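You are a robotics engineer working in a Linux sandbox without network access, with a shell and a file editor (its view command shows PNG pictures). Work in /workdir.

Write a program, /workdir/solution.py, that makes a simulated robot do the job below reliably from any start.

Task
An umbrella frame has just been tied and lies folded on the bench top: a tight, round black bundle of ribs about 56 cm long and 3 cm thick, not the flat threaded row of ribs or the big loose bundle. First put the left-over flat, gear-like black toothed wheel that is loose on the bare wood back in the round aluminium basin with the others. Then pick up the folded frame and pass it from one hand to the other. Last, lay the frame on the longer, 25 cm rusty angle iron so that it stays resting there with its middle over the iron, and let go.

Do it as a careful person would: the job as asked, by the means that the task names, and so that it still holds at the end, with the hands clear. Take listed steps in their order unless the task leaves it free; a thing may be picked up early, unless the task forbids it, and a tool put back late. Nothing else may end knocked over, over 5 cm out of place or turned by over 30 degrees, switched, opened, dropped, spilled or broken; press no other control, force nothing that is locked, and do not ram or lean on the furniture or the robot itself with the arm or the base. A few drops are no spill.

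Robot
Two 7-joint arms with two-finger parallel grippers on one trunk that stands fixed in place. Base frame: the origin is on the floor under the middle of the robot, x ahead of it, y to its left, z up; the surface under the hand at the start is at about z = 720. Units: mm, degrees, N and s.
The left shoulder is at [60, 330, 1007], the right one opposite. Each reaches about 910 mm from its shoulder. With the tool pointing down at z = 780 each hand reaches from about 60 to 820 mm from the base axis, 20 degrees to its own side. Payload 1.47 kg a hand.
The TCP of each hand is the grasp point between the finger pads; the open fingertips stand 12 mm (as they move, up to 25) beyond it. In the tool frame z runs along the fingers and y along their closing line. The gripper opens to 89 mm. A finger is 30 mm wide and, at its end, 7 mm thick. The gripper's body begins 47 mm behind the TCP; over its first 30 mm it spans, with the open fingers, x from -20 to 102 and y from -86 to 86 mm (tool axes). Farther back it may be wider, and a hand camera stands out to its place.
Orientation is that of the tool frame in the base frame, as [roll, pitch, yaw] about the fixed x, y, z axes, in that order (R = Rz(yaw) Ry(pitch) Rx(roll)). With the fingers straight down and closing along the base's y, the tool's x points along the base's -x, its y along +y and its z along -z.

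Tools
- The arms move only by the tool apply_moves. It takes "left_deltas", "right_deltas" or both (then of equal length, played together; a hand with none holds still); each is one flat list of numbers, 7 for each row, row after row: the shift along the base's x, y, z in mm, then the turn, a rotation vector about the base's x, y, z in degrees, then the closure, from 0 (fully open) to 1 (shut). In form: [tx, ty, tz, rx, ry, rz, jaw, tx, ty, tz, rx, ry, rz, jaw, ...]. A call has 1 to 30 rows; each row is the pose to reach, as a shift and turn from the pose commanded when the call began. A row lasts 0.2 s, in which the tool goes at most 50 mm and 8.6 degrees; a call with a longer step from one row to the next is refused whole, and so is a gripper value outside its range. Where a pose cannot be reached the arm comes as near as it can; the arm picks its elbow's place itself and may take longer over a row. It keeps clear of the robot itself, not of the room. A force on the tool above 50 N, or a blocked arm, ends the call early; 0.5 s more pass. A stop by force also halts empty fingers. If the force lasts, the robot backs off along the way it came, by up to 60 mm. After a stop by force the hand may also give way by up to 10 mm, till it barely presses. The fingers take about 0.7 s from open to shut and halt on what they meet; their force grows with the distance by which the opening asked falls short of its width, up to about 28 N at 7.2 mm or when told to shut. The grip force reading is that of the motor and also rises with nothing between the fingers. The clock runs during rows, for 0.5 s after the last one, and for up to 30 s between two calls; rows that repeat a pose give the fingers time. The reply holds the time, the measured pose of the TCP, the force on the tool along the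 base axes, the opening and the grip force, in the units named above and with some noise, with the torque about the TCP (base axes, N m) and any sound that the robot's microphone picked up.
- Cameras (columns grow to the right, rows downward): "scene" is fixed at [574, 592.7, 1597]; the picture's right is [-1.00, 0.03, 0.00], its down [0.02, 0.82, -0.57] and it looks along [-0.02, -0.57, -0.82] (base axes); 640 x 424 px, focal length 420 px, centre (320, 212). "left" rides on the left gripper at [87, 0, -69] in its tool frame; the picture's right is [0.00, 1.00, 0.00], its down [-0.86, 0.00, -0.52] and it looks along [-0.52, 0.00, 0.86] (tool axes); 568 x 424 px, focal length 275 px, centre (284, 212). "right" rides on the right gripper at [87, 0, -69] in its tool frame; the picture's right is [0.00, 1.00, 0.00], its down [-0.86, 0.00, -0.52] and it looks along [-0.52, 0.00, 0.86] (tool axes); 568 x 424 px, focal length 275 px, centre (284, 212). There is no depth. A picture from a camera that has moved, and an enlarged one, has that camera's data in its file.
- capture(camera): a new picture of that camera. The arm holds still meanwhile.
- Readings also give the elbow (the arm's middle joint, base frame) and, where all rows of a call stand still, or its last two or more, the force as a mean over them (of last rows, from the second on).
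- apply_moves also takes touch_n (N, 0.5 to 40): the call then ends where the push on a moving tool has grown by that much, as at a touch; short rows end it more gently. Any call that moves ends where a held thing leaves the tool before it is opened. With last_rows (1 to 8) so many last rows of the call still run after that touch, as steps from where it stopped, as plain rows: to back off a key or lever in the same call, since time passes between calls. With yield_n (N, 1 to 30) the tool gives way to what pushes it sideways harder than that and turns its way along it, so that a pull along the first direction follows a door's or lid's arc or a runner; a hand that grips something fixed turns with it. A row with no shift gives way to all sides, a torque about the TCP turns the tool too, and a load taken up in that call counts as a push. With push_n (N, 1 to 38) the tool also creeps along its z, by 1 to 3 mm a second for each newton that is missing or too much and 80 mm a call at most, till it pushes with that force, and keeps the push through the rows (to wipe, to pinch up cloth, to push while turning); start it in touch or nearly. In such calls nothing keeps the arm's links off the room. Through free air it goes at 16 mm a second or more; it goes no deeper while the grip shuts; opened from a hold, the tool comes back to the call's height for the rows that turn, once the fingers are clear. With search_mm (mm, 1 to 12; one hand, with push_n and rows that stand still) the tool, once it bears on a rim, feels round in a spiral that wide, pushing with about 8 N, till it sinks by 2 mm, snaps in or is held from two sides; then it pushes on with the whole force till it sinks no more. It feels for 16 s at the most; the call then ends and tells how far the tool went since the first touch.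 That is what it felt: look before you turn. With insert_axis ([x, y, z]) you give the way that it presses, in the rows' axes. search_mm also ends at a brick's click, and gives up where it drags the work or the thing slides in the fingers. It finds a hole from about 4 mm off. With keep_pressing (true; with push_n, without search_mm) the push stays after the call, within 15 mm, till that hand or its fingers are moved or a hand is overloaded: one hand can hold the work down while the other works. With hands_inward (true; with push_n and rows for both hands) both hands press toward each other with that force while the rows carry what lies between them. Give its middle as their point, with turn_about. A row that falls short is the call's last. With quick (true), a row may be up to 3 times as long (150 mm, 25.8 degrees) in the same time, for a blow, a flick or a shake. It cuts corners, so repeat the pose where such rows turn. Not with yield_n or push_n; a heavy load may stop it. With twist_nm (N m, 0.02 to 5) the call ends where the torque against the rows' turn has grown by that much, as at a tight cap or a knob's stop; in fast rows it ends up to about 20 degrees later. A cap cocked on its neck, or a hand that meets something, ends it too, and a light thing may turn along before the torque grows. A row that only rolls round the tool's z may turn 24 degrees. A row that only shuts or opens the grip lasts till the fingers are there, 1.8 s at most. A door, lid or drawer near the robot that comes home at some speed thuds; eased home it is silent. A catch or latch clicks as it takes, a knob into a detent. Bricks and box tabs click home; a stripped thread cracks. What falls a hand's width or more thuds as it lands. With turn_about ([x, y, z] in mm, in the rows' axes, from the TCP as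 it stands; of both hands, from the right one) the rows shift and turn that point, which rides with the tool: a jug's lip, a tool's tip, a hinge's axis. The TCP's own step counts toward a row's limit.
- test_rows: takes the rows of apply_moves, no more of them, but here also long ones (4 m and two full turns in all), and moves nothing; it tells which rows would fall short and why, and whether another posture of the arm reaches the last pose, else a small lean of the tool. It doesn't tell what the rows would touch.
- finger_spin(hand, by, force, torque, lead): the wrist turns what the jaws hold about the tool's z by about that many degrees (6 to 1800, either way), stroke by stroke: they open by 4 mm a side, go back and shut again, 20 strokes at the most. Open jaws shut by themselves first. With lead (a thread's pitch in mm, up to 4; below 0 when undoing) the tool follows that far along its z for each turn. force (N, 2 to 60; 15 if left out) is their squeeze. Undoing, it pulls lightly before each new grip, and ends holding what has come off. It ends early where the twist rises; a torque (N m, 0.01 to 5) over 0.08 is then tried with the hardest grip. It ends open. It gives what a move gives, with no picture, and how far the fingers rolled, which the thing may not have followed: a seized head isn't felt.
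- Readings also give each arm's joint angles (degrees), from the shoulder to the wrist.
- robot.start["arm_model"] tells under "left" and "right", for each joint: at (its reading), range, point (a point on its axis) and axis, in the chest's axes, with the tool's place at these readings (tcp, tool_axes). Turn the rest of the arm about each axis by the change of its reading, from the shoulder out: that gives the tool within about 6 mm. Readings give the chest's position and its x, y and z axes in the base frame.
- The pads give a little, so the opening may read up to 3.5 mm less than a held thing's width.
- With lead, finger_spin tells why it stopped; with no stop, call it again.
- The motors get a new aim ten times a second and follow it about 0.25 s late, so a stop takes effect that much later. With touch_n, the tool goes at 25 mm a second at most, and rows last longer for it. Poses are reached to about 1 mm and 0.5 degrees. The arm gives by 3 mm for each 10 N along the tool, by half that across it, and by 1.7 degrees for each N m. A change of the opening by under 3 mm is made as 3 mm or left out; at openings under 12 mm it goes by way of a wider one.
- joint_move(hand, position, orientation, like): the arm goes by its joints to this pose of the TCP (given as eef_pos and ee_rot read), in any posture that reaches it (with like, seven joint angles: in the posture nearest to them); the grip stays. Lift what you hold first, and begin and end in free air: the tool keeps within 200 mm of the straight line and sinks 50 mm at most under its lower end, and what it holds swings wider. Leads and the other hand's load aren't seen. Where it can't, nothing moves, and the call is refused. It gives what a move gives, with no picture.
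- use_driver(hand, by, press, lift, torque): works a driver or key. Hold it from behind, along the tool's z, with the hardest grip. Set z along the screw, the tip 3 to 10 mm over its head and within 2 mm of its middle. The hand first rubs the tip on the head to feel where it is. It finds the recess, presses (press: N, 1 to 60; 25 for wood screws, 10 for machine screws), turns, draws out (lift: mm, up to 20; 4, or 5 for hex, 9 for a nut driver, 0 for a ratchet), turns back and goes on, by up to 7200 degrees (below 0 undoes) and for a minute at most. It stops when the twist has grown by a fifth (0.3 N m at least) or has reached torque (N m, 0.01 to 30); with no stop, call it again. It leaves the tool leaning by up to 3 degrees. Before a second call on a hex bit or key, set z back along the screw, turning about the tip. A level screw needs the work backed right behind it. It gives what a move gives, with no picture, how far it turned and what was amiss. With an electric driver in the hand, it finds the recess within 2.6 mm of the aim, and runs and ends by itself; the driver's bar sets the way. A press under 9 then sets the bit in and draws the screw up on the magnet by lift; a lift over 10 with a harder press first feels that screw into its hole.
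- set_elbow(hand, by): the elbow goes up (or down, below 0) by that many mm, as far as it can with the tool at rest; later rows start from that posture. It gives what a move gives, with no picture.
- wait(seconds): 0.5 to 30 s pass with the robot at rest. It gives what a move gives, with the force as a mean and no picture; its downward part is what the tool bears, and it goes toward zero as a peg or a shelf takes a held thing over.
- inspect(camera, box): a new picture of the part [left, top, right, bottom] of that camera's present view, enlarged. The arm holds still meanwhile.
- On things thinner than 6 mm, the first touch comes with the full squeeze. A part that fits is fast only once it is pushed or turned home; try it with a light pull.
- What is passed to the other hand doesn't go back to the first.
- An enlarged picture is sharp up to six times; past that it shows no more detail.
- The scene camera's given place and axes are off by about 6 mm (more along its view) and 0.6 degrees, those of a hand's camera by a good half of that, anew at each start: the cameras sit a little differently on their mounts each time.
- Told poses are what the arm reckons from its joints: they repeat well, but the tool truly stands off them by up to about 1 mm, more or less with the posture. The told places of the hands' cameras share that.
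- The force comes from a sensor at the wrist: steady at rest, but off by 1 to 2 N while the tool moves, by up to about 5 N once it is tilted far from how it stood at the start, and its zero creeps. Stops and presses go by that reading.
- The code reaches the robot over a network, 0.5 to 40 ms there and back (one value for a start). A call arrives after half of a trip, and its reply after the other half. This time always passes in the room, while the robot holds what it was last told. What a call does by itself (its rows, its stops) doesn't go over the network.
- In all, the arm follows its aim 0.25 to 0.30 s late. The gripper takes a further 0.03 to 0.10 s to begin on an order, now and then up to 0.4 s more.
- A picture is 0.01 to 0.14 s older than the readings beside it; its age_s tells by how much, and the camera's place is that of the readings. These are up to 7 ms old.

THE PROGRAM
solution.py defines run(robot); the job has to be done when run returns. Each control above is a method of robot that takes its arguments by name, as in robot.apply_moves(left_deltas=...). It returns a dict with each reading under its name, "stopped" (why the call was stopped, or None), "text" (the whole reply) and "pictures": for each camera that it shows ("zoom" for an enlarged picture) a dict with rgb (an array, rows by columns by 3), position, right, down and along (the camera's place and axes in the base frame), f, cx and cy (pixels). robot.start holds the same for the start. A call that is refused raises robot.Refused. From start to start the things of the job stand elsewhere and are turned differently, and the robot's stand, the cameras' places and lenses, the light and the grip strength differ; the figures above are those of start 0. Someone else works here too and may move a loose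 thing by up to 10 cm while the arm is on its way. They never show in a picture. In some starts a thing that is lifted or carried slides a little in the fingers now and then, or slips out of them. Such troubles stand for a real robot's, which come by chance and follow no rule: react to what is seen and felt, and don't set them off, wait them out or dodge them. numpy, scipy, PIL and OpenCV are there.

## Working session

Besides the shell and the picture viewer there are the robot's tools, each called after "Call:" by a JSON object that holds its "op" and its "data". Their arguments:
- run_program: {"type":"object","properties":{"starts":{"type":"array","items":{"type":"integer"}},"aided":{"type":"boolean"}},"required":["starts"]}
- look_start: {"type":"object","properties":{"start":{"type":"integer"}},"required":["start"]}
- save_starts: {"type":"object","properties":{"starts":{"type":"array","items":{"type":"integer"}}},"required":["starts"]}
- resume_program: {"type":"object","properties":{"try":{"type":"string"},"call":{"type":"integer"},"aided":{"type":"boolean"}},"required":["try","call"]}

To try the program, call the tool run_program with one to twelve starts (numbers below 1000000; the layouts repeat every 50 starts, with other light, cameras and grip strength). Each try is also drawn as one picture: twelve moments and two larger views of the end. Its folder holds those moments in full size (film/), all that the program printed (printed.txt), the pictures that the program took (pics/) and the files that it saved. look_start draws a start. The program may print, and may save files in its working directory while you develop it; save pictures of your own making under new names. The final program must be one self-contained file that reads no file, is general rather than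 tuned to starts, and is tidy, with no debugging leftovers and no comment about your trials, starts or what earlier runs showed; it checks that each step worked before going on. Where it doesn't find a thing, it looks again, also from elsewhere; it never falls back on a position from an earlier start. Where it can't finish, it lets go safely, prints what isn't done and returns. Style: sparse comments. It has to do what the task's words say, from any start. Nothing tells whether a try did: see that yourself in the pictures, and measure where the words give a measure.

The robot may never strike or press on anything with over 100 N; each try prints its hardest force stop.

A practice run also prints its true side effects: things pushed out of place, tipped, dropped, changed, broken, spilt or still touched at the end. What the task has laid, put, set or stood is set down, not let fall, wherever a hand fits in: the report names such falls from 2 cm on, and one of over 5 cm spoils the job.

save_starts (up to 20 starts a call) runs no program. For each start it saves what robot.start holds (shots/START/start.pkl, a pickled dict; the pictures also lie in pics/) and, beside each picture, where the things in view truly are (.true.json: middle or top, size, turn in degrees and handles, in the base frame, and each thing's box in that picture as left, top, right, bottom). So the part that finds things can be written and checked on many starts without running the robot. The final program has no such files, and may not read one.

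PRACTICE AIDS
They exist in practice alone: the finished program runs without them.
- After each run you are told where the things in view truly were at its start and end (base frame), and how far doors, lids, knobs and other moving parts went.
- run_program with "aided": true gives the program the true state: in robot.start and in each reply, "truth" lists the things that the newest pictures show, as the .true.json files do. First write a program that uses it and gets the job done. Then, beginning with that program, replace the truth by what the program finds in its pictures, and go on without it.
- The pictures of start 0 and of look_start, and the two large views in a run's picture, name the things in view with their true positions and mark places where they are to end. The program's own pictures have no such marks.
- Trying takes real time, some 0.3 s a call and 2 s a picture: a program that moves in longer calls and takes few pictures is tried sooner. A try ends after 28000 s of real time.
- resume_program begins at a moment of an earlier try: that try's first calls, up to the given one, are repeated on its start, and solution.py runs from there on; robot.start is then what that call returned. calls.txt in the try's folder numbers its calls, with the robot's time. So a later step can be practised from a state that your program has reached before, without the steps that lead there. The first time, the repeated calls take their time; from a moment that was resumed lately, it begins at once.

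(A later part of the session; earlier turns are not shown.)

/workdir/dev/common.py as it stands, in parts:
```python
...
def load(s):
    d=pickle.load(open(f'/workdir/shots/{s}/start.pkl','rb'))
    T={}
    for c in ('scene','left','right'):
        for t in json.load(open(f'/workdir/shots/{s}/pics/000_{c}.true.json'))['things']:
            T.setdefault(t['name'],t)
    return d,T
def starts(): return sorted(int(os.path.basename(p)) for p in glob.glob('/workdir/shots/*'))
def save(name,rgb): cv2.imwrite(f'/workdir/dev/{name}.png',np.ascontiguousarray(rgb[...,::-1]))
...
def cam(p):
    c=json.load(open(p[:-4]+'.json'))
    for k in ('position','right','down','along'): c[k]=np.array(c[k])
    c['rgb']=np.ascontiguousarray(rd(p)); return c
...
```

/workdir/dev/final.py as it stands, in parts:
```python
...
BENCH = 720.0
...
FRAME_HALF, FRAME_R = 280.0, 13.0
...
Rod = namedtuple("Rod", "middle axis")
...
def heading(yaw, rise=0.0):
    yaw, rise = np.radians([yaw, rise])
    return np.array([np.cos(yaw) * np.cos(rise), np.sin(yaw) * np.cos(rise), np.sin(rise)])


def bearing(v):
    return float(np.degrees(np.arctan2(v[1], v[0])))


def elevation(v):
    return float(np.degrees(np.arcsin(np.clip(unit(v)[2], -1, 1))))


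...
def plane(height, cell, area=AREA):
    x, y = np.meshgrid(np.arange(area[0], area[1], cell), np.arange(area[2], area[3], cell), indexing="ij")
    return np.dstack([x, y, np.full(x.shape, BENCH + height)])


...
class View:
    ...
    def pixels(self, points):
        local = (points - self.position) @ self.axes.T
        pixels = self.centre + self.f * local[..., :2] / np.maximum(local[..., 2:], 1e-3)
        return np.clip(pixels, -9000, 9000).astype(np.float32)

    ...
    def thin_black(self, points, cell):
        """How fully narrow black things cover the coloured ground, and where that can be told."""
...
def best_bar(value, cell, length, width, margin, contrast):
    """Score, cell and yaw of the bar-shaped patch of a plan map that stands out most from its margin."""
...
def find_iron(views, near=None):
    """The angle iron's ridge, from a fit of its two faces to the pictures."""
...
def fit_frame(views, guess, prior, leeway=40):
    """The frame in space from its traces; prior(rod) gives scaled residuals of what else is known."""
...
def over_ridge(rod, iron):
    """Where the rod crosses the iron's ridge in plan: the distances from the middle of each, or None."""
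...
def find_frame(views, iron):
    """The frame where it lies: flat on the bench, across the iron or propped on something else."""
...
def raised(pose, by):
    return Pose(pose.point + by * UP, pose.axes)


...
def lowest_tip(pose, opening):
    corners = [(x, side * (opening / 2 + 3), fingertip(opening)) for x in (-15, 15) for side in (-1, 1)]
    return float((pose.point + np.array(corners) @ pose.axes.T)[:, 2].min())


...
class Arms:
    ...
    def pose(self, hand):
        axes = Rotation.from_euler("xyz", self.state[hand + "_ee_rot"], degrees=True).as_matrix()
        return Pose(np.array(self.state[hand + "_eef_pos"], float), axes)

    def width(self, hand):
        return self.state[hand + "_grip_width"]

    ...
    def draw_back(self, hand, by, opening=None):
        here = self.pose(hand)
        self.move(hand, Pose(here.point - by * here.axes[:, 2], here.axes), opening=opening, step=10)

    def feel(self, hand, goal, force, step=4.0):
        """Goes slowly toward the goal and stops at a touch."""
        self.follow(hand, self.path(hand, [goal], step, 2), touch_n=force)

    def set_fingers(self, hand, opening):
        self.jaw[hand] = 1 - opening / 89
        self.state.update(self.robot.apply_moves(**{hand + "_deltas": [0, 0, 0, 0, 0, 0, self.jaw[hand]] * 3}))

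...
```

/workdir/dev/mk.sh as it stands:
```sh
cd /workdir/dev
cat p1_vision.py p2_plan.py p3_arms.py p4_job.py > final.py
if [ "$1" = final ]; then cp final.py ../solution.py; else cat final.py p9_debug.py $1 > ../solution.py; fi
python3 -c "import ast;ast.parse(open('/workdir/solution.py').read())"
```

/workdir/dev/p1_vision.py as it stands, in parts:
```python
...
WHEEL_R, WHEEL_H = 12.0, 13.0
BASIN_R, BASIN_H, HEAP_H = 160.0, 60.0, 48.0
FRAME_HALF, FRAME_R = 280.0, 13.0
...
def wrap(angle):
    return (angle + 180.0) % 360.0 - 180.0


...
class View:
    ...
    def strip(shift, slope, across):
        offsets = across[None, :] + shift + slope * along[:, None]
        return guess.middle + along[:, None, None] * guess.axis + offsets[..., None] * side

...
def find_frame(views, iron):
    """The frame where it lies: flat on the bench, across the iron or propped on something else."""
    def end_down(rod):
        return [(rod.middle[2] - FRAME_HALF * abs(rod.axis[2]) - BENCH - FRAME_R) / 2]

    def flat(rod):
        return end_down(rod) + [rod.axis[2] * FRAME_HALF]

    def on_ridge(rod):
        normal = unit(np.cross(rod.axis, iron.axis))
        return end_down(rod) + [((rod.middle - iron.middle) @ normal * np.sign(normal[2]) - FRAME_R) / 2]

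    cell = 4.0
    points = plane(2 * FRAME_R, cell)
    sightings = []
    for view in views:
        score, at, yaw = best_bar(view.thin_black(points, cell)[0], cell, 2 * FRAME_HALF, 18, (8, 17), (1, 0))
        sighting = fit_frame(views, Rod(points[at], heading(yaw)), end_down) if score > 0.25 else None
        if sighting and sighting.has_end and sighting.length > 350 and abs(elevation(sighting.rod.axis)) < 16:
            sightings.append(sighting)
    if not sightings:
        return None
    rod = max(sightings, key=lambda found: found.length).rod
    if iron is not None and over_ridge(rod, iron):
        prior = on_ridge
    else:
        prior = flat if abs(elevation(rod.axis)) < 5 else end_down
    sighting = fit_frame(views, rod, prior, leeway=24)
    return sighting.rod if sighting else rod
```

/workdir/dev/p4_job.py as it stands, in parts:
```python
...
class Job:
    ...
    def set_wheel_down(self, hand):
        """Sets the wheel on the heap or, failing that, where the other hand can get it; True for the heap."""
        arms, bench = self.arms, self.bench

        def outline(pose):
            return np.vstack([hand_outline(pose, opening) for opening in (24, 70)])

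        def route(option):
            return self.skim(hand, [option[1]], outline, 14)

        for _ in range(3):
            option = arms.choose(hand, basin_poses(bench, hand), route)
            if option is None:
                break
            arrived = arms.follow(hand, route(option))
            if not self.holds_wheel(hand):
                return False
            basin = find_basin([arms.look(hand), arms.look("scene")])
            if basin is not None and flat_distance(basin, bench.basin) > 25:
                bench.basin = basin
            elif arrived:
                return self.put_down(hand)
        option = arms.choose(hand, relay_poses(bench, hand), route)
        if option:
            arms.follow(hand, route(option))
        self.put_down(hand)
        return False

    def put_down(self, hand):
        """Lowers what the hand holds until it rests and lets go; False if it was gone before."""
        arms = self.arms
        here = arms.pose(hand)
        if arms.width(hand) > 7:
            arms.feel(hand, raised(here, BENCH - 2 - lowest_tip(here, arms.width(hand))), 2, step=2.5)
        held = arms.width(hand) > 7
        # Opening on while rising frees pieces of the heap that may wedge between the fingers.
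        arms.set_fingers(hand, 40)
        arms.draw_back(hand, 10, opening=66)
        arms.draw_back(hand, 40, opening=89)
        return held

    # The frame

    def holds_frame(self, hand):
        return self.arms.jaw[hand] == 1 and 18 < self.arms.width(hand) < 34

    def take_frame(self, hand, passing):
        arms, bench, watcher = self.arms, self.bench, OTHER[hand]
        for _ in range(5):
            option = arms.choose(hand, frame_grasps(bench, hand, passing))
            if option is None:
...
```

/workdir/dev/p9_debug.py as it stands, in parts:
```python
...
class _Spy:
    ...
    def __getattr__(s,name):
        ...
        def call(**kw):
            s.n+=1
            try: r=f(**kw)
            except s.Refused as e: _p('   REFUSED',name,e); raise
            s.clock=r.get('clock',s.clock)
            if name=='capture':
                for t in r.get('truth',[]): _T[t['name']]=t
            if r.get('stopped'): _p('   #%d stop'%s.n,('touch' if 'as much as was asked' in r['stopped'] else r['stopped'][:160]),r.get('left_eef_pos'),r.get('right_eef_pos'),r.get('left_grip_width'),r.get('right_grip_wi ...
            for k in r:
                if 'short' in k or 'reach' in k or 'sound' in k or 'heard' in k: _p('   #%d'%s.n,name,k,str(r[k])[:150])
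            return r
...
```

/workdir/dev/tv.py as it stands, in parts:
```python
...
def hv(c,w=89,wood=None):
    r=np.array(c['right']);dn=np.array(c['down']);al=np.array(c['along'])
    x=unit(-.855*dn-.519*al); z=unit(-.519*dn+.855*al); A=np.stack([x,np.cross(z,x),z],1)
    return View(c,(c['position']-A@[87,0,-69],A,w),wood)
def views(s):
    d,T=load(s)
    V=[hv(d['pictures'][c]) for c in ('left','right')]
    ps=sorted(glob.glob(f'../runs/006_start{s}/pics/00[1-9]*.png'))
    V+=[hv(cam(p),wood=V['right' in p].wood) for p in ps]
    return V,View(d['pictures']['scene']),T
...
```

Call:
{"op": "resume_program", "data": {"try": "012_start8", "call": 21, "aided": true}}

```text
start 8: the program ran to its end; ended at 34 s after 1 calls; force stops 0; side effects: spilled 3 ml or g; fallen notch0 is still touched; something was spilt; picture: runs/014_start8/film.png
truly, at the start (base frame, mm): fallen notch middle [822.0, 105.0, 726.0], turned -81.0 degrees; aluminium basin middle [650.0, 298.0, 750.0], turned -90.0 degrees; folded umbrella frame middle [490.0, -120.0, 733.0], turned -90.0 degrees; angle iron rest middle [642.0, -208.0, 734.0], turned 36.0 degrees; threaded umbrella rib middle [387.0, 222.0, 722.0], turned 95.0 degrees; threaded umbrella rib middle [382.0, 221.0, 722.0], turned 95.0 degrees; threaded umbrella rib middle [377.0, 221.0, 722.0], turned 95.0 degrees; threaded umbrella rib middle [372.0, 221.0, 722.0], turned 95.0 degrees; threaded umbrella rib middle [368.0, 220.0, 722.0], turned 95.0 degrees; threaded umbrella rib middle [363.0, 220.0, 722.0], turned 95.0 degrees; threaded umbrella rib middle [358.0, 219.0, 722.0], turned 95.0 degrees; threaded umbrella rib middle [353.0, 219.0, 722.0], turned 95.0 degrees; stretcher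 middle [375.0, 365.0, 724.0], turned to -0.0 degrees (shut 0.0, open 165.0); yellow long-shanked nippers middle [475.0, 376.0, 725.0], turned -107.0 degrees; stretcher middle [370.0, 365.0, 724.0], turned to -0.0 degrees (shut 0.0, open 165.0); stretcher middle [365.0, 365.0, 724.0], turned to -0.0 degrees (shut 0.0, open 165.0)
truly, at the end (base frame, mm): fallen notch middle [644.0, 289.0, 767.0], turned -62.0 degrees; aluminium basin middle [650.0, 298.0, 750.0], turned -90.0 degrees; folded umbrella frame middle [490.0, -120.0, 733.0], turned -90.0 degrees; angle iron rest middle [642.0, -208.0, 734.0], turned 36.0 degrees; yellow long-shanked nippers middle [475.0, 376.0, 725.0], turned -107.0 degrees; handle of the yellow long-shanked nippers middle [445.0, 381.0, 725.0], turned to 15.0 degrees (shut 0.0, open 15.0); notch in the heap middle [730.0, 547.0, 726.0], turned -90.0 degrees; threaded umbrella rib middle [387.0, 222.0, 722.0], turned 95.0 degrees; threaded umbrella rib middle [382.0, 221.0, 722.0], turned 95.0 degrees; clear rivet box middle [474.0, 514.0, 732.0], turned -98.0 degrees; threaded umbrella rib middle [377.0, 221.0, 722.0], turned 95.0 degrees; stretcher middle [375.0, 365.0, 724.0], turned to -0.0 degrees (shut 0.0, open 165.0); grey-green phone middle [805.0, 534.0, 738.0], turned -79.0 degrees; threaded umbrella rib middle [372.0, 221.0, 722.0], turned 95.0 degrees; stretcher middle [370.0, 365.0, 724.0], turned to -0.0 degrees (shut 0.0, open 165.0); threaded umbrella rib middle [368.0, 220.0, 722.0], turned 95.0 degrees
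truly, parts that move: stretcher turns from 0 (shut) to 165 (open) degrees: -0 at the start, -0 to -0 on the way, -0 at the end; stretcher turns from 0 (shut) to 165 (open) degrees: -0 at the start, -0 to -0 on the way, -0 at the end; stretcher turns from 0 (shut) to 165 (open) degrees: -0 at the start, -0 to -0 on the way, -0 at the end; handle of the yellow long-shanked nippers turns from 0 (shut) to 15 (open) degrees: 15 at the start, 15 to 15 on the way, 15 at the end
```

```bash
cd /workdir; python3 - <<'E'
import json,glob
for f in sorted(glob.glob('shots/8/pics/*.true.json')+glob.glob('shots/8/*.true.json')):
    d=json.load(open(f))
    print(f,type(d))
    L=d if isinstance(d,list) else d.get('things',d)
    for t in L:
        if 'notch' in t['name'] or 'basin' in t['name']: print('  ',t)
E
```

```text
shots/8/pics/000_left.true.json <class 'dict'>
   {'name': 'fallen notch', 'centre': [822.0, 105.0, 726.0], 'size': [24.0, 24.0, 13.0], 'yaw': -81.0, 'tilt': 0, 'foot_top_z': [720.0, 733.0], 'box': [239, 313, 250, 324]}
   {'name': 'aluminium basin', 'centre': [650.0, 298.0, 750.0], 'size': [320.0, 320.0, 60.0], 'yaw': -90.0, 'tilt': 0, 'foot_top_z': [720.0, 780.0], 'box': [253, 183, 459, 337]}
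shots/8/pics/000_right.true.json <class 'dict'>
   {'name': 'fallen notch', 'centre': [822.0, 105.0, 726.0], 'size': [24.0, 24.0, 13.0], 'yaw': -81.0, 'tilt': 0, 'foot_top_z': [720.0, 733.0], 'box': [367, 309, 378, 319]}
   {'name': 'aluminium basin', 'centre': [650.0, 298.0, 750.0], 'size': [320.0, 320.0, 60.0], 'yaw': -90.0, 'tilt': 0, 'foot_top_z': [720.0, 780.0], 'box': [418, 199, 568, 332]}
shots/8/pics/000_scene.true.json <class 'dict'>
   {'name': 'fallen notch', 'centre': [822.0, 105.0, 726.0], 'size': [24.0, 24.0, 13.0], 'yaw': -81.0, 'tilt': 0, 'foot_top_z': [720.0, 733.0], 'box': [195, 328, 209, 341]}
   {'name': 'aluminium basin', 'centre': [650.0, 298.0, 750.0], 'size': [320.0, 320.0, 60.0], 'yaw': -90.0, 'tilt': 0, 'foot_top_z': [720.0, 780.0], 'box': [244, 277, 441, 424]}
```

Call:
{"op": "resume_program", "data": {"try": "012_start8", "call": 20, "aided": true}}

```text
start 8: the program ran to its end; ended at 30 s after 1 calls; force stops 0; side effects: fallen notch0 is still touched; picture: runs/015_start8/film.png
truly, at the start (base frame, mm): fallen notch middle [822.0, 105.0, 726.0], turned -81.0 degrees; aluminium basin middle [650.0, 298.0, 750.0], turned -90.0 degrees; folded umbrella frame middle [490.0, -120.0, 733.0], turned -90.0 degrees; angle iron rest middle [642.0, -208.0, 734.0], turned 36.0 degrees; threaded umbrella rib middle [387.0, 222.0, 722.0], turned 95.0 degrees; threaded umbrella rib middle [382.0, 221.0, 722.0], turned 95.0 degrees; threaded umbrella rib middle [377.0, 221.0, 722.0], turned 95.0 degrees; threaded umbrella rib middle [372.0, 221.0, 722.0], turned 95.0 degrees; threaded umbrella rib middle [368.0, 220.0, 722.0], turned 95.0 degrees; threaded umbrella rib middle [363.0, 220.0, 722.0], turned 95.0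 degrees; threaded umbrella rib middle [358.0, 219.0, 722.0], turned 95.0 degrees; threaded umbrella rib middle [353.0, 219.0, 722.0], turned 95.0 degrees; stretcher middle [375.0, 365.0, 724.0], turned to -0.0 degrees (shut 0.0, open 165.0); yellow long-shanked nippers middle [475.0, 376.0, 725.0], turned -107.0 degrees; stretcher middle [370.0, 365.0, 724.0], turned to -0.0 degrees (shut 0.0, open 165.0); stretcher middle [365.0, 365.0, 724.0], turned to -0.0 degrees (shut 0.0, open 165.0)
truly, at the end (base frame, mm): fallen notch middle [643.0, 289.0, 807.0], turned -62.0 degrees; aluminium basin middle [650.0, 298.0, 750.0], turned -90.0 degrees; folded umbrella frame middle [490.0, -120.0, 733.0], turned -90.0 degrees; angle iron rest middle [642.0, -208.0, 734.0], turned 36.0 degrees; yellow long-shanked nippers middle [475.0, 376.0, 725.0], turned -107.0 degrees; handle of the yellow long-shanked nippers middle [445.0, 381.0, 725.0], turned to 15.0 degrees (shut 0.0, open 15.0); notch in the heap middle [730.0, 547.0, 726.0], turned -90.0 degrees; threaded umbrella rib middle [387.0, 222.0, 722.0], turned 95.0 degrees; threaded umbrella rib middle [382.0, 221.0, 722.0], turned 95.0 degrees; clear rivet box middle [474.0, 514.0, 732.0], turned -98.0 degrees; threaded umbrella rib middle [377.0, 221.0, 722.0], turned 95.0 degrees; stretcher middle [375.0, 365.0, 724.0], turned to -0.0 degrees (shut 0.0, open 165.0); grey-green phone middle [805.0, 534.0, 738.0], turned -79.0 degrees; threaded umbrella rib middle [372.0, 221.0, 722.0], turned 95.0 degrees; stretcher middle [370.0, 365.0, 724.0], turned to -0.0 degrees (shut 0.0, open 165.0); threaded umbrella rib middle [368.0, 220.0, 722.0], turned 95.0 degrees
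truly, parts that move: stretcher turns from 0 (shut) to 165 (open) degrees: -0 at the start, -0 to -0 on the way, -0 at the end; stretcher turns from 0 (shut) to 165 (open) degrees: -0 at the start, -0 to -0 on the way, -0 at the end; stretcher turns from 0 (shut) to 165 (open) degrees: -0 at the start, -0 to -0 on the way, -0 at the end; handle of the yellow long-shanked nippers turns from 0 (shut) to 15 (open) degrees: 15 at the start, 15 to 15 on the way, 15 at the end
```

```bash
cd /workdir; grep -h "END" runs/*/log.txt | cut -c1-100; grep -h -B1 -A0 "set_fingers (.* \(34\|40\))" runs/01[0-2]*/log.txt | grep touch | cut -c1-150; python3 -c "
from PIL import Image
im=Image.open('runs/012_start8/pics/023_left.png'); im.resize((1136,848),Image.LANCZOS).save('dev/g0.png')"
```

```text
END across 56.0 along 200.8 z 733 skew 43 tilt 0 wheel r 387 z 726
END across 7.6 along 0.4 z 760 skew -1 tilt 6 wheel r 4 z 779
END across 56.0 along 200.8 z 733 skew 43 tilt 0 wheel r 495 z 6
END across -5.1 along -0.3 z 761 skew -5 tilt 6 wheel r 8 z 768
END across -5.4 along -17.1 z 760 skew 40 tilt 8 wheel r 7 z 769
END across -9.8 along -2.0 z 760 skew -30 tilt 7 wheel r 36 z 763
END across 56.0 along 200.8 z 733 skew 43 tilt 0 wheel r 76 z 866
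END across 3.5 along 0.8 z 761 skew 0 tilt 6 wheel r 58 z 769
END across 9.4 along -1.1 z 760 skew 27 tilt 6 wheel r 7 z 768
END across -6.7 along -2.7 z 760 skew 6 tilt 6 wheel r 9 z 770
END across 7.9 along -4.1 z 760 skew 0 tilt 6 wheel r 10 z 766
END across -6.1 along 0.4 z 760 skew -31 tilt 7 wheel r 37 z 767
   #22 stop touch [321.1, 519.7, 1049.9] [602.3, 203.5, 787.9] 88.9 23.5
   #21 stop touch [544.8, 291.9, 791.4] [320.0, -520.2, 1050.3] 23.4 88.9
   #21 stop touch [543.7, 240.4, 796.9] [319.7, -520.1, 1050.1] 23.9 88.9
   #21 stop touch [648.1, 292.5, 790.2] [320.4, -519.3, 1050.2] 23.6 88.7
   #25 stop touch [544.0, 159.2, 790.7] [321.1, -519.7, 1050.1] 23.7 88.8
```

View /workdir/dev/g0.png

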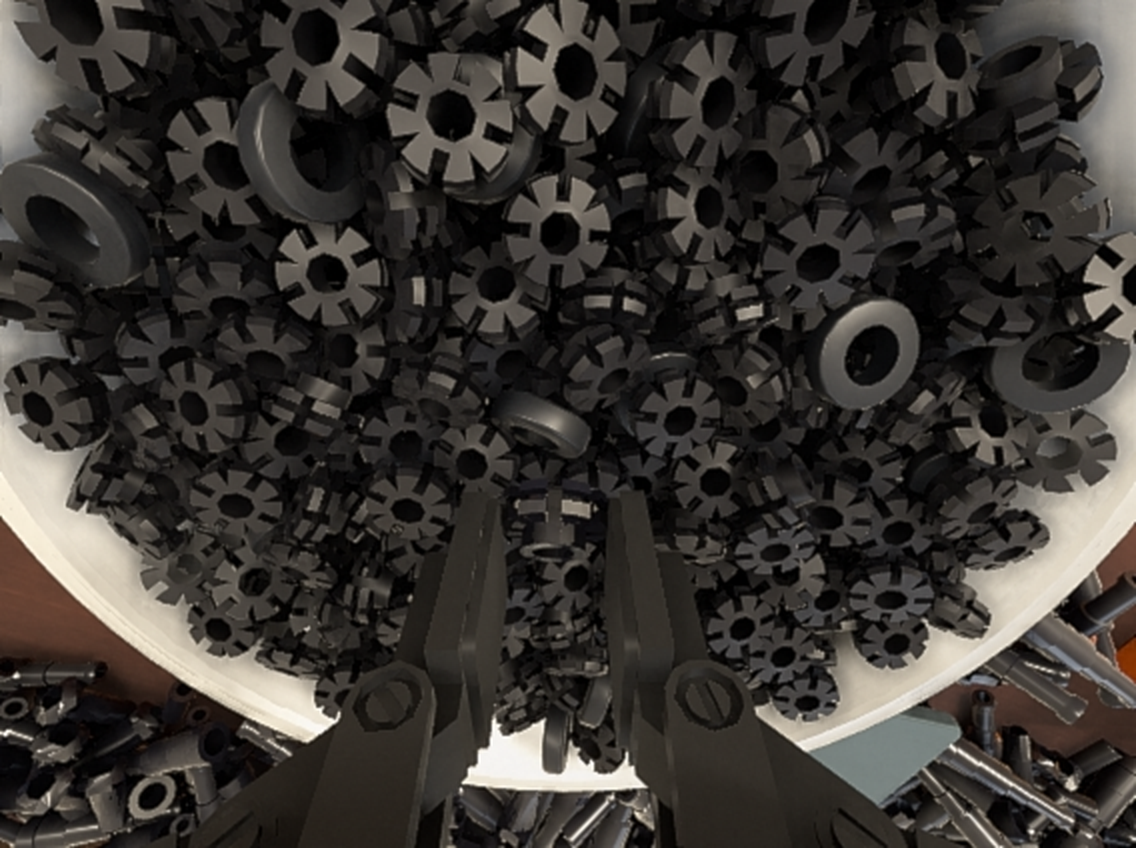

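```bash
cd /workdir; cat dev/tv.py | head -50; cat dev/t6.py; cat runs/012_start8/pics/083_left.json
```

```text
from common import *
import sys,time
exec(open('p1_vision.py').read())
def hv(c,w=89,wood=None):
    r=np.array(c['right']);dn=np.array(c['down']);al=np.array(c['along'])
    x=unit(-.855*dn-.519*al); z=unit(-.519*dn+.855*al); A=np.stack([x,np.cross(z,x),z],1)
    return View(c,(c['position']-A@[87,0,-69],A,w),wood)
def views(s):
    d,T=load(s)
    V=[hv(d['pictures'][c]) for c in ('left','right')]
    ps=sorted(glob.glob(f'../runs/006_start{s}/pics/00[1-9]*.png'))
    V+=[hv(cam(p),wood=V['right' in p].wood) for p in ps]
    return V,View(d['pictures']['scene']),T
if __name__=='__main__':
  np.set_printoptions(precision=1,suppress=True,linewidth=200)
  for s in starts():
    V,S,T=views(s); t0=time.time()
    b=find_basin(V); tb=np.array(T['aluminium basin']['centre'])
    sc,g=search_frame(V); f=fit_frame(V,g,on_bench); tf=T['folded umbrella frame']
    fs=fit_frame([S],g,on_bench)
    ir=find_iron(V); ti=T['angle iron rest']
    W=sorted([w for v in V for w in find_wheels(v,b,f[0])],key=lambda w:-w[0]); tw=np.array(T['fallen notch']['centre'])
    good=[w for w in W if flat_distance(w[1],tw)<15]; bad=[w for w in W if flat_distance(w[1],tw)>=15]
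    print(s,len(V),'B',(b-tb)[:2],'F %.2f'%sc,(f[0].middle-tf['centre'])[:2],'%.1f'%(wrap(2*(bearing(f[0].axis)-tf['yaw']))/2),int(f[1]),'S',fs and (fs[0].middle-tf['centre'])[:2],
      'I',ir and ((ir.middle-ti['centre'])[:2],round(wrap(2*(bearing(ir.axis)-ti['yaw']))/2,1)),'W',good and ('%.2f'%good[0][0],(good[0][1]-tw)[:2]),bad and ('%.2f'%bad[0][0],bad[0][1][:2].round()),'%.1fs'%(time.time()-t0))
from tv import *
exec(open('p2_plan.py').read())
np.set_printoptions(precision=1,suppress=True,linewidth=200)
for p in (-30,-16,0,8,16,30):
    P=pinch_pose(np.array([0,0,720.]),180,p)
    print(p,P.point,P.point+np.array([[-15,0,24.9],[15,0,24.9]])@P.axes.T)
for s in starts():
    V,S,T=views(s); V=V[-4:]
    b=Bench(); b.basin=find_basin(V); b.iron=find_iron(V); b.frame=find_frame(V,b.iron)
    W=sorted([w for v in V for w in find_wheels(v,b.solids())],key=lambda w:-w[0]); tw=np.array(T['fallen notch']['centre'])
    good=[w for w in W if flat_distance(w[1],tw)<15]; bad=[w for w in W if flat_distance(w[1],tw)>=15]
    b.chart(V,good[0][1]) 
    print(s,b.front,good and ('%.2f'%good[0][0],(good[0][1]-tw)[:2]),bad and ('%.2f'%bad[0][0],bad[0][1][:2].round()))
{"position": [273.8, 79.4, 1169.1], "right": [-0.0042, 1.0, -0.002], "down": [0.8563, 0.0047, 0.5165], "along": [0.5165, 0.0004, -0.8563], "f": 275.4, "cx": 284.0, "cy": 212.0, "age_s": 0.108}
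```

```bash
cd /workdir/dev; cat common.py; cat > t7.py <<'E'
from tv import *
np.set_printoptions(precision=1,suppress=True,linewidth=200)
import sys
d=sys.argv[1]
ps=[p for p in sorted(glob.glob(f'../runs/{d}/pics/*_[lr]*.png'))][-4:]
V=[hv(cam(p)) for p in ps]
iron=find_iron(V); print('iron',iron.middle,bearing(iron.axis))
def end_down(rod): return [(rod.middle[2] - FRAME_HALF * abs(rod.axis[2]) - BENCH - FRAME_R) / 2]
points=plane(2*FRAME_R,4.0)
for v in V:
    score, at, yaw = best_bar(v.thin_black(points, 4.0)[0], 4.0, 2 * FRAME_HALF, 18, (8, 17), (1, 0))
    s=fit_frame(V,Rod(points[at],heading(yaw)),end_down)
    print(round(score,2),points[at],yaw,s and (s.rod.middle,round(bearing(s.rod.axis),1),round(elevation(s.rod.axis),1),round(s.length),s.has_end, over_ridge(s.rod,iron)))
f=find_frame(V,iron); print(f.middle,bearing(f.axis),elevation(f.axis))
from PIL import Image
ims=[np.array(Image.open(p).convert('RGB')) for p in ps]
for im,v in zip(ims,V):
    px=v.pixels(np.array([f.middle-280*f.axis,f.middle+280*f.axis])).astype(int)
    cv2.line(im,tuple(px[0].tolist()),tuple(px[1].tolist()),(0,255,0),1)
Image.fromarray(np.vstack([np.hstack(ims[:2]),np.hstack(ims[2:])])).save('g0.png')
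E
python3 t7.py 012_start8
```

```text
import pickle, json, numpy as np, cv2, glob, os
def load(s):
    d=pickle.load(open(f'/workdir/shots/{s}/start.pkl','rb'))
    T={}
    for c in ('scene','left','right'):
        for t in json.load(open(f'/workdir/shots/{s}/pics/000_{c}.true.json'))['things']:
            T.setdefault(t['name'],t)
    return d,T
def starts(): return sorted(int(os.path.basename(p)) for p in glob.glob('/workdir/shots/*'))
def save(name,rgb): cv2.imwrite(f'/workdir/dev/{name}.png',np.ascontiguousarray(rgb[...,::-1]))
def grid(ims,n):
    h=max(i.shape[0] for i in ims); w=max(i.shape[1] for i in ims)
    rows=(len(ims)+n-1)//n
    out=np.zeros((rows*h,n*w,3),np.uint8)
    for k,i in enumerate(ims):
        if i.ndim==2: i=np.dstack([i]*3)
        out[k//n*h:k//n*h+i.shape[0],k%n*w:k%n*w+i.shape[1]]=i
    return out
def rd(p): return cv2.imread(p)[...,::-1]
def cam(p):
    c=json.load(open(p[:-4]+'.json'))
    for k in ('position','right','down','along'): c[k]=np.array(c[k])
    c['rgb']=np.ascontiguousarray(rd(p)); return c
def project(c,P):
    d=np.asarray(P,float)-c['position']; z=d@c['along']
    return np.stack([c['cx']+c['f']*(d@c['right'])/z, c['cy']+c['f']*(d@c['down'])/z],-1),z
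def ortho(c,z,x0=200,x1=1150,y0=-750,y1=550,res=2):
    X,Y=np.meshgrid(np.arange(x0,x1,res),np.arange(y0,y1,res),indexing='ij')
    uv,d=project(c,np.dstack([X,Y,np.full(X.shape,z)]))
    uv=(uv-.5).astype(np.float32); uv[d<1]=-9
    return cv2.remap(c['rgb'],uv[...,0],uv[...,1],cv2.INTER_LINEAR)
iron [ 646.2 -205.7  748. ] 35.781219178590064
0.73 [364. 212. 746.] 96.0 None
0.74 [ 668. -216.  746.] 132.0 (array([ 645.8, -201.1,  737.2]), 128.4, 0.6, 1741, True, (np.float64(-3.9495712848329085), np.float64(2.4949755887898344)))
0.49 [540. -72. 746.] 123.0 (array([ 636.3, -205.4,  764.2]), 125.9, -6.3, 1600, True, (np.float64(-6.036404218843086), np.float64(-7.800083019476737)))
0.8 [ 668. -228.  746.] 126.0 (array([ 637. , -206.2,  764.2]), 125.9, -6.3, 1596, True, (np.float64(-4.985099097326897), np.float64(-7.7406914277340695)))
[ 643.1 -201.8  744.8] 128.45323287297145 0.8706838641437186
```

View /workdir/dev/g0.png

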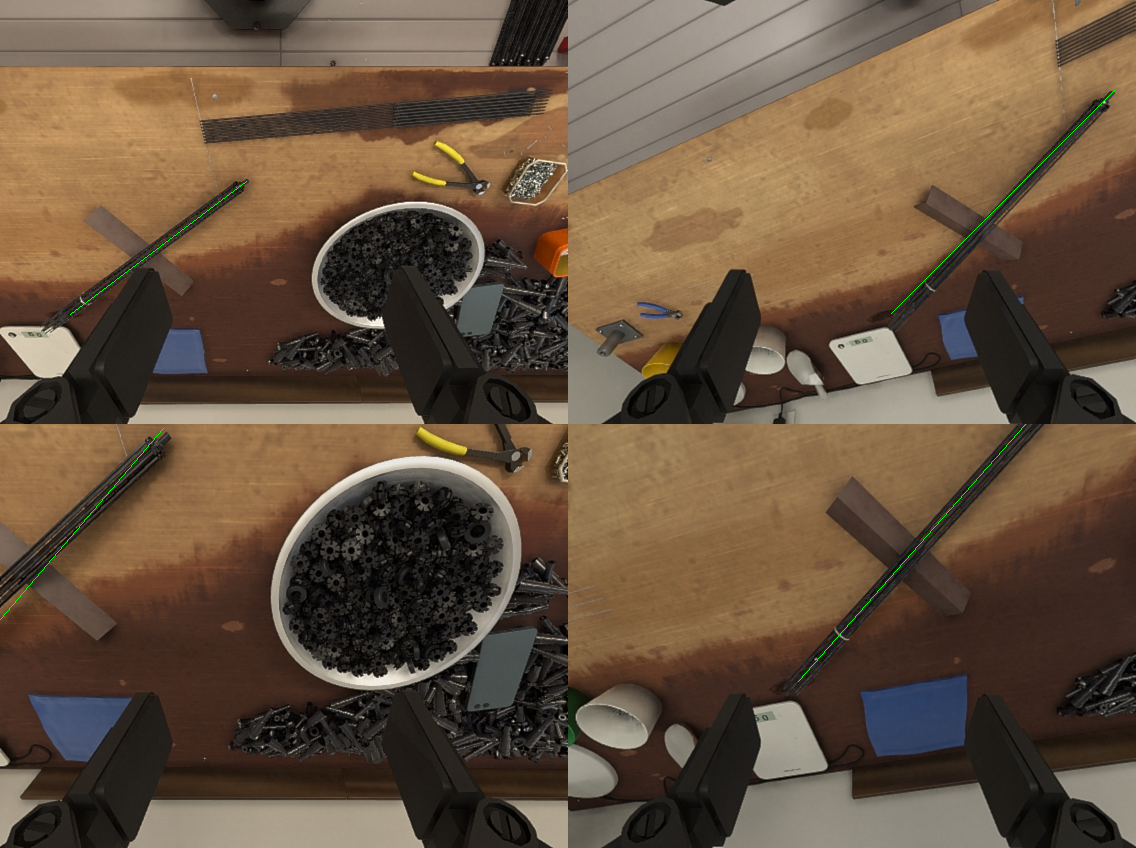

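```bash
cd /workdir/dev; python3 - <<'E'
import re
p=open('p1_vision.py').read()
p=p.replace('''    def end_down(rod):
        return [(rod.middle[2] - FRAME_HALF * abs''','''    def low(rod):
        return [(rod.middle[2] + end * rod.axis[2] - BENCH - 2 * FRAME_R) / 40 for end in (-FRAME_HALF, FRAME_HALF)]

    def end_down(rod):
        return [(rod.middle[2] - FRAME_HALF * abs''')
p=p.replace("heading(yaw)), end_down) if score","heading(yaw)), low) if score")
p=p.replace("BASIN_R, BASIN_H, HEAP_H = 160.0, 60.0, 48.0","BASIN_R, BASIN_H, HEAP_H = 160.0, 60.0, 55.0")
open('p1_vision.py','w').write(p)
p=open('p4_job.py').read()
old=p[p.index("    def put_down(self, hand):"):p.index("    # The frame\n")]
new='''    def put_down(self, hand, level=BENCH - 2):
        """Lowers what the hand holds until it rests, at most to this level, and lets go; False if it was gone."""
        arms = self.arms
        here = arms.pose(hand)
        if arms.width(hand) > 7:
            arms.feel(hand, raised(here, level - lowest_tip(here, arms.width(hand))), 1.5, step=1.5)
        held = arms.width(hand) > 7
        # Opening on while rising frees pieces of the heap that may wedge between the fingers.
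        arms.set_fingers(hand, 36)
        arms.draw_back(hand, 12, opening=60)
        arms.draw_back(hand, 40, opening=89)
        return held

'''
p=p.replace(old,new)
p=p.replace("                return self.put_down(hand)\n","                return self.put_down(hand, BENCH + HEAP_H)\n")
open('p4_job.py','w').write(p)
p=open('p9_debug.py').read()
p=p.replace("if 'short' in k or 'reach' in k or","if 'short' in k or ('reach' in k and 'every row' not in k) or")
open('p9_debug.py','w').write(p)
E
cat > t8.py <<'E'
from tv import *
np.set_printoptions(precision=1,suppress=True,linewidth=200)
for s in starts():
    V,S,T=views(s); V=V[-4:]
    iron=find_iron(V); f=find_frame(V,iron); tf=T['folded umbrella frame']
    print(s,len(V),f and ((f.middle-tf['centre']),'%.1f %.1f'%(wrap(2*(bearing(f.axis)-tf['yaw']))/2,elevation(f.axis))),end=' | ')
print()
for d in sorted(glob.glob('../runs/01[0-2]_*')):
    L=[l for l in open(d+'/log.txt') if 'frame_rests' in l]
    if not L: continue
    ps=[p for p in sorted(glob.glob(f'{d}/pics/*_[lr]*.png'))][-4:]
    V=[hv(cam(p)) for p in ps]; iron=find_iron(V); f=find_frame(V,iron)
    print(d[8:],f.middle,'%.1f %.1f'%(bearing(f.axis),elevation(f.axis)),L[-1][L[-1].rfind('(('):].strip())
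E
python3 t8.py
```

```text
0 4 (array([ 3.4,  2.7, -0. ]), '-0.3 0.0') | 1 2 (array([ 4.5, -0.8,  0.6]), '0.0 0.0') | 2 4 (array([ 1.8, -1.8, -0.2]), '-0.0 -0.0') | 3 2 (array([-0.1,  0.3,  0.6]), '0.2 0.0') | 4 4 (array([-0.6,  3.1,  0.3]), '-0.1 0.0') | 5 4 (array([ 1.9,  1.9, -0.3]), '-0.1 -0.0') | 6 4 (array([-3.5,  0.6, -0.2]), '-0.0 0.0') | 7 2 (array([-1.4, -0.2,  0.5]), '0.0 -0.0') | 8 4 (array([ 2.8, -3.8, -0.6]), '0.2 -0.0') | 9 4 (array([ 2.3, -0.7, -0.5]), '0.6 -0.0') | 10 2 (array([1.6, 3.2, 0.4]), '0.1 -0.0') | 11 2 (array([-1.1,  1. , -0.1]), '-0.3 -0.0') | 12 4 (array([ 0.8, -1.7, -0.2]), '0.1 -0.0') | 13 4 (array([-2.2,  1.6, -0.1]), '-0.3 0.0') | 14 2 (array([ 1.2, -2.3,  0.3]), '0.2 0.0') | 15 4 (array([-0.7, -1.7, -0.1]), '-0.0 0.0') | 16 2 (array([0.3, 0.3, 1.3]), '-0.1 -0.1') | 17 2 (array([-0.3, -1.8,  0.4]), '-0.2 -0.0') | 18 2 (array([ 5.6, -1. ,  0.2]), '0.5 -0.0') | 19 4 (array([ 0.4,  2.7, -0.1]), '-0.0 0.0') | 20 2 (array([ 0.1, -1.6, -0.2]), '-0.3 -0.0') | 21 2 (array([ 3.2, -0.8,  0. ]), '0.0 0.0') | 22 2 None | 23 2 (array([ 0.3, -1. , -0.3]), '-0.0 0.0') | 24 2 (array([-0.1,  3.5,  0.9]), '-0.2 0.0') | 25 4 (array([ 1.2, -3.3, -0.1]), '-0.1 0.0') | 26 2 (array([ 2.9, -3. ,  0.5]), '0.2 -0.0') | 27 2 (array([ 3.2, -1.7,  0.4]), '-0.0 -0.0') | 28 2 (array([ 2.4,  3.8, -0. ]), '0.2 -0.0') | 29 2 (array([ 0.8,  1. , -0.6]), '0.3 -0.0') | 
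012_start0 [ 675.4 -266.8  758.5] 46.9 5.2 ((672.00 -268.00 761.00) -133.00 6 (719.00 803.00)))
012_start2 [ 708.6 -233.6  758.4] 38.4 5.3 ((706.00 -233.00 760.00) -141.00 6 (719.00 802.00)))
012_start25 [652.4 -63.2 760.6] 151.8 -5.7 ((652.00 -60.00 760.00) -28.00 6 (719.00 802.00)))
012_start8 [ 637.7 -205.   761.2] 126.2 -5.7 ((634.00 -204.00 760.00) -54.00 6 (719.00 802.00)))
012_start9 [ 604.5 -124.   758.1] 65.3 5.2 ((601.00 -123.00 760.00) -115.00 7 (719.00 802.00)))
```

```bash
cd /workdir; sh dev/mk.sh
```

```text
(no output)
```

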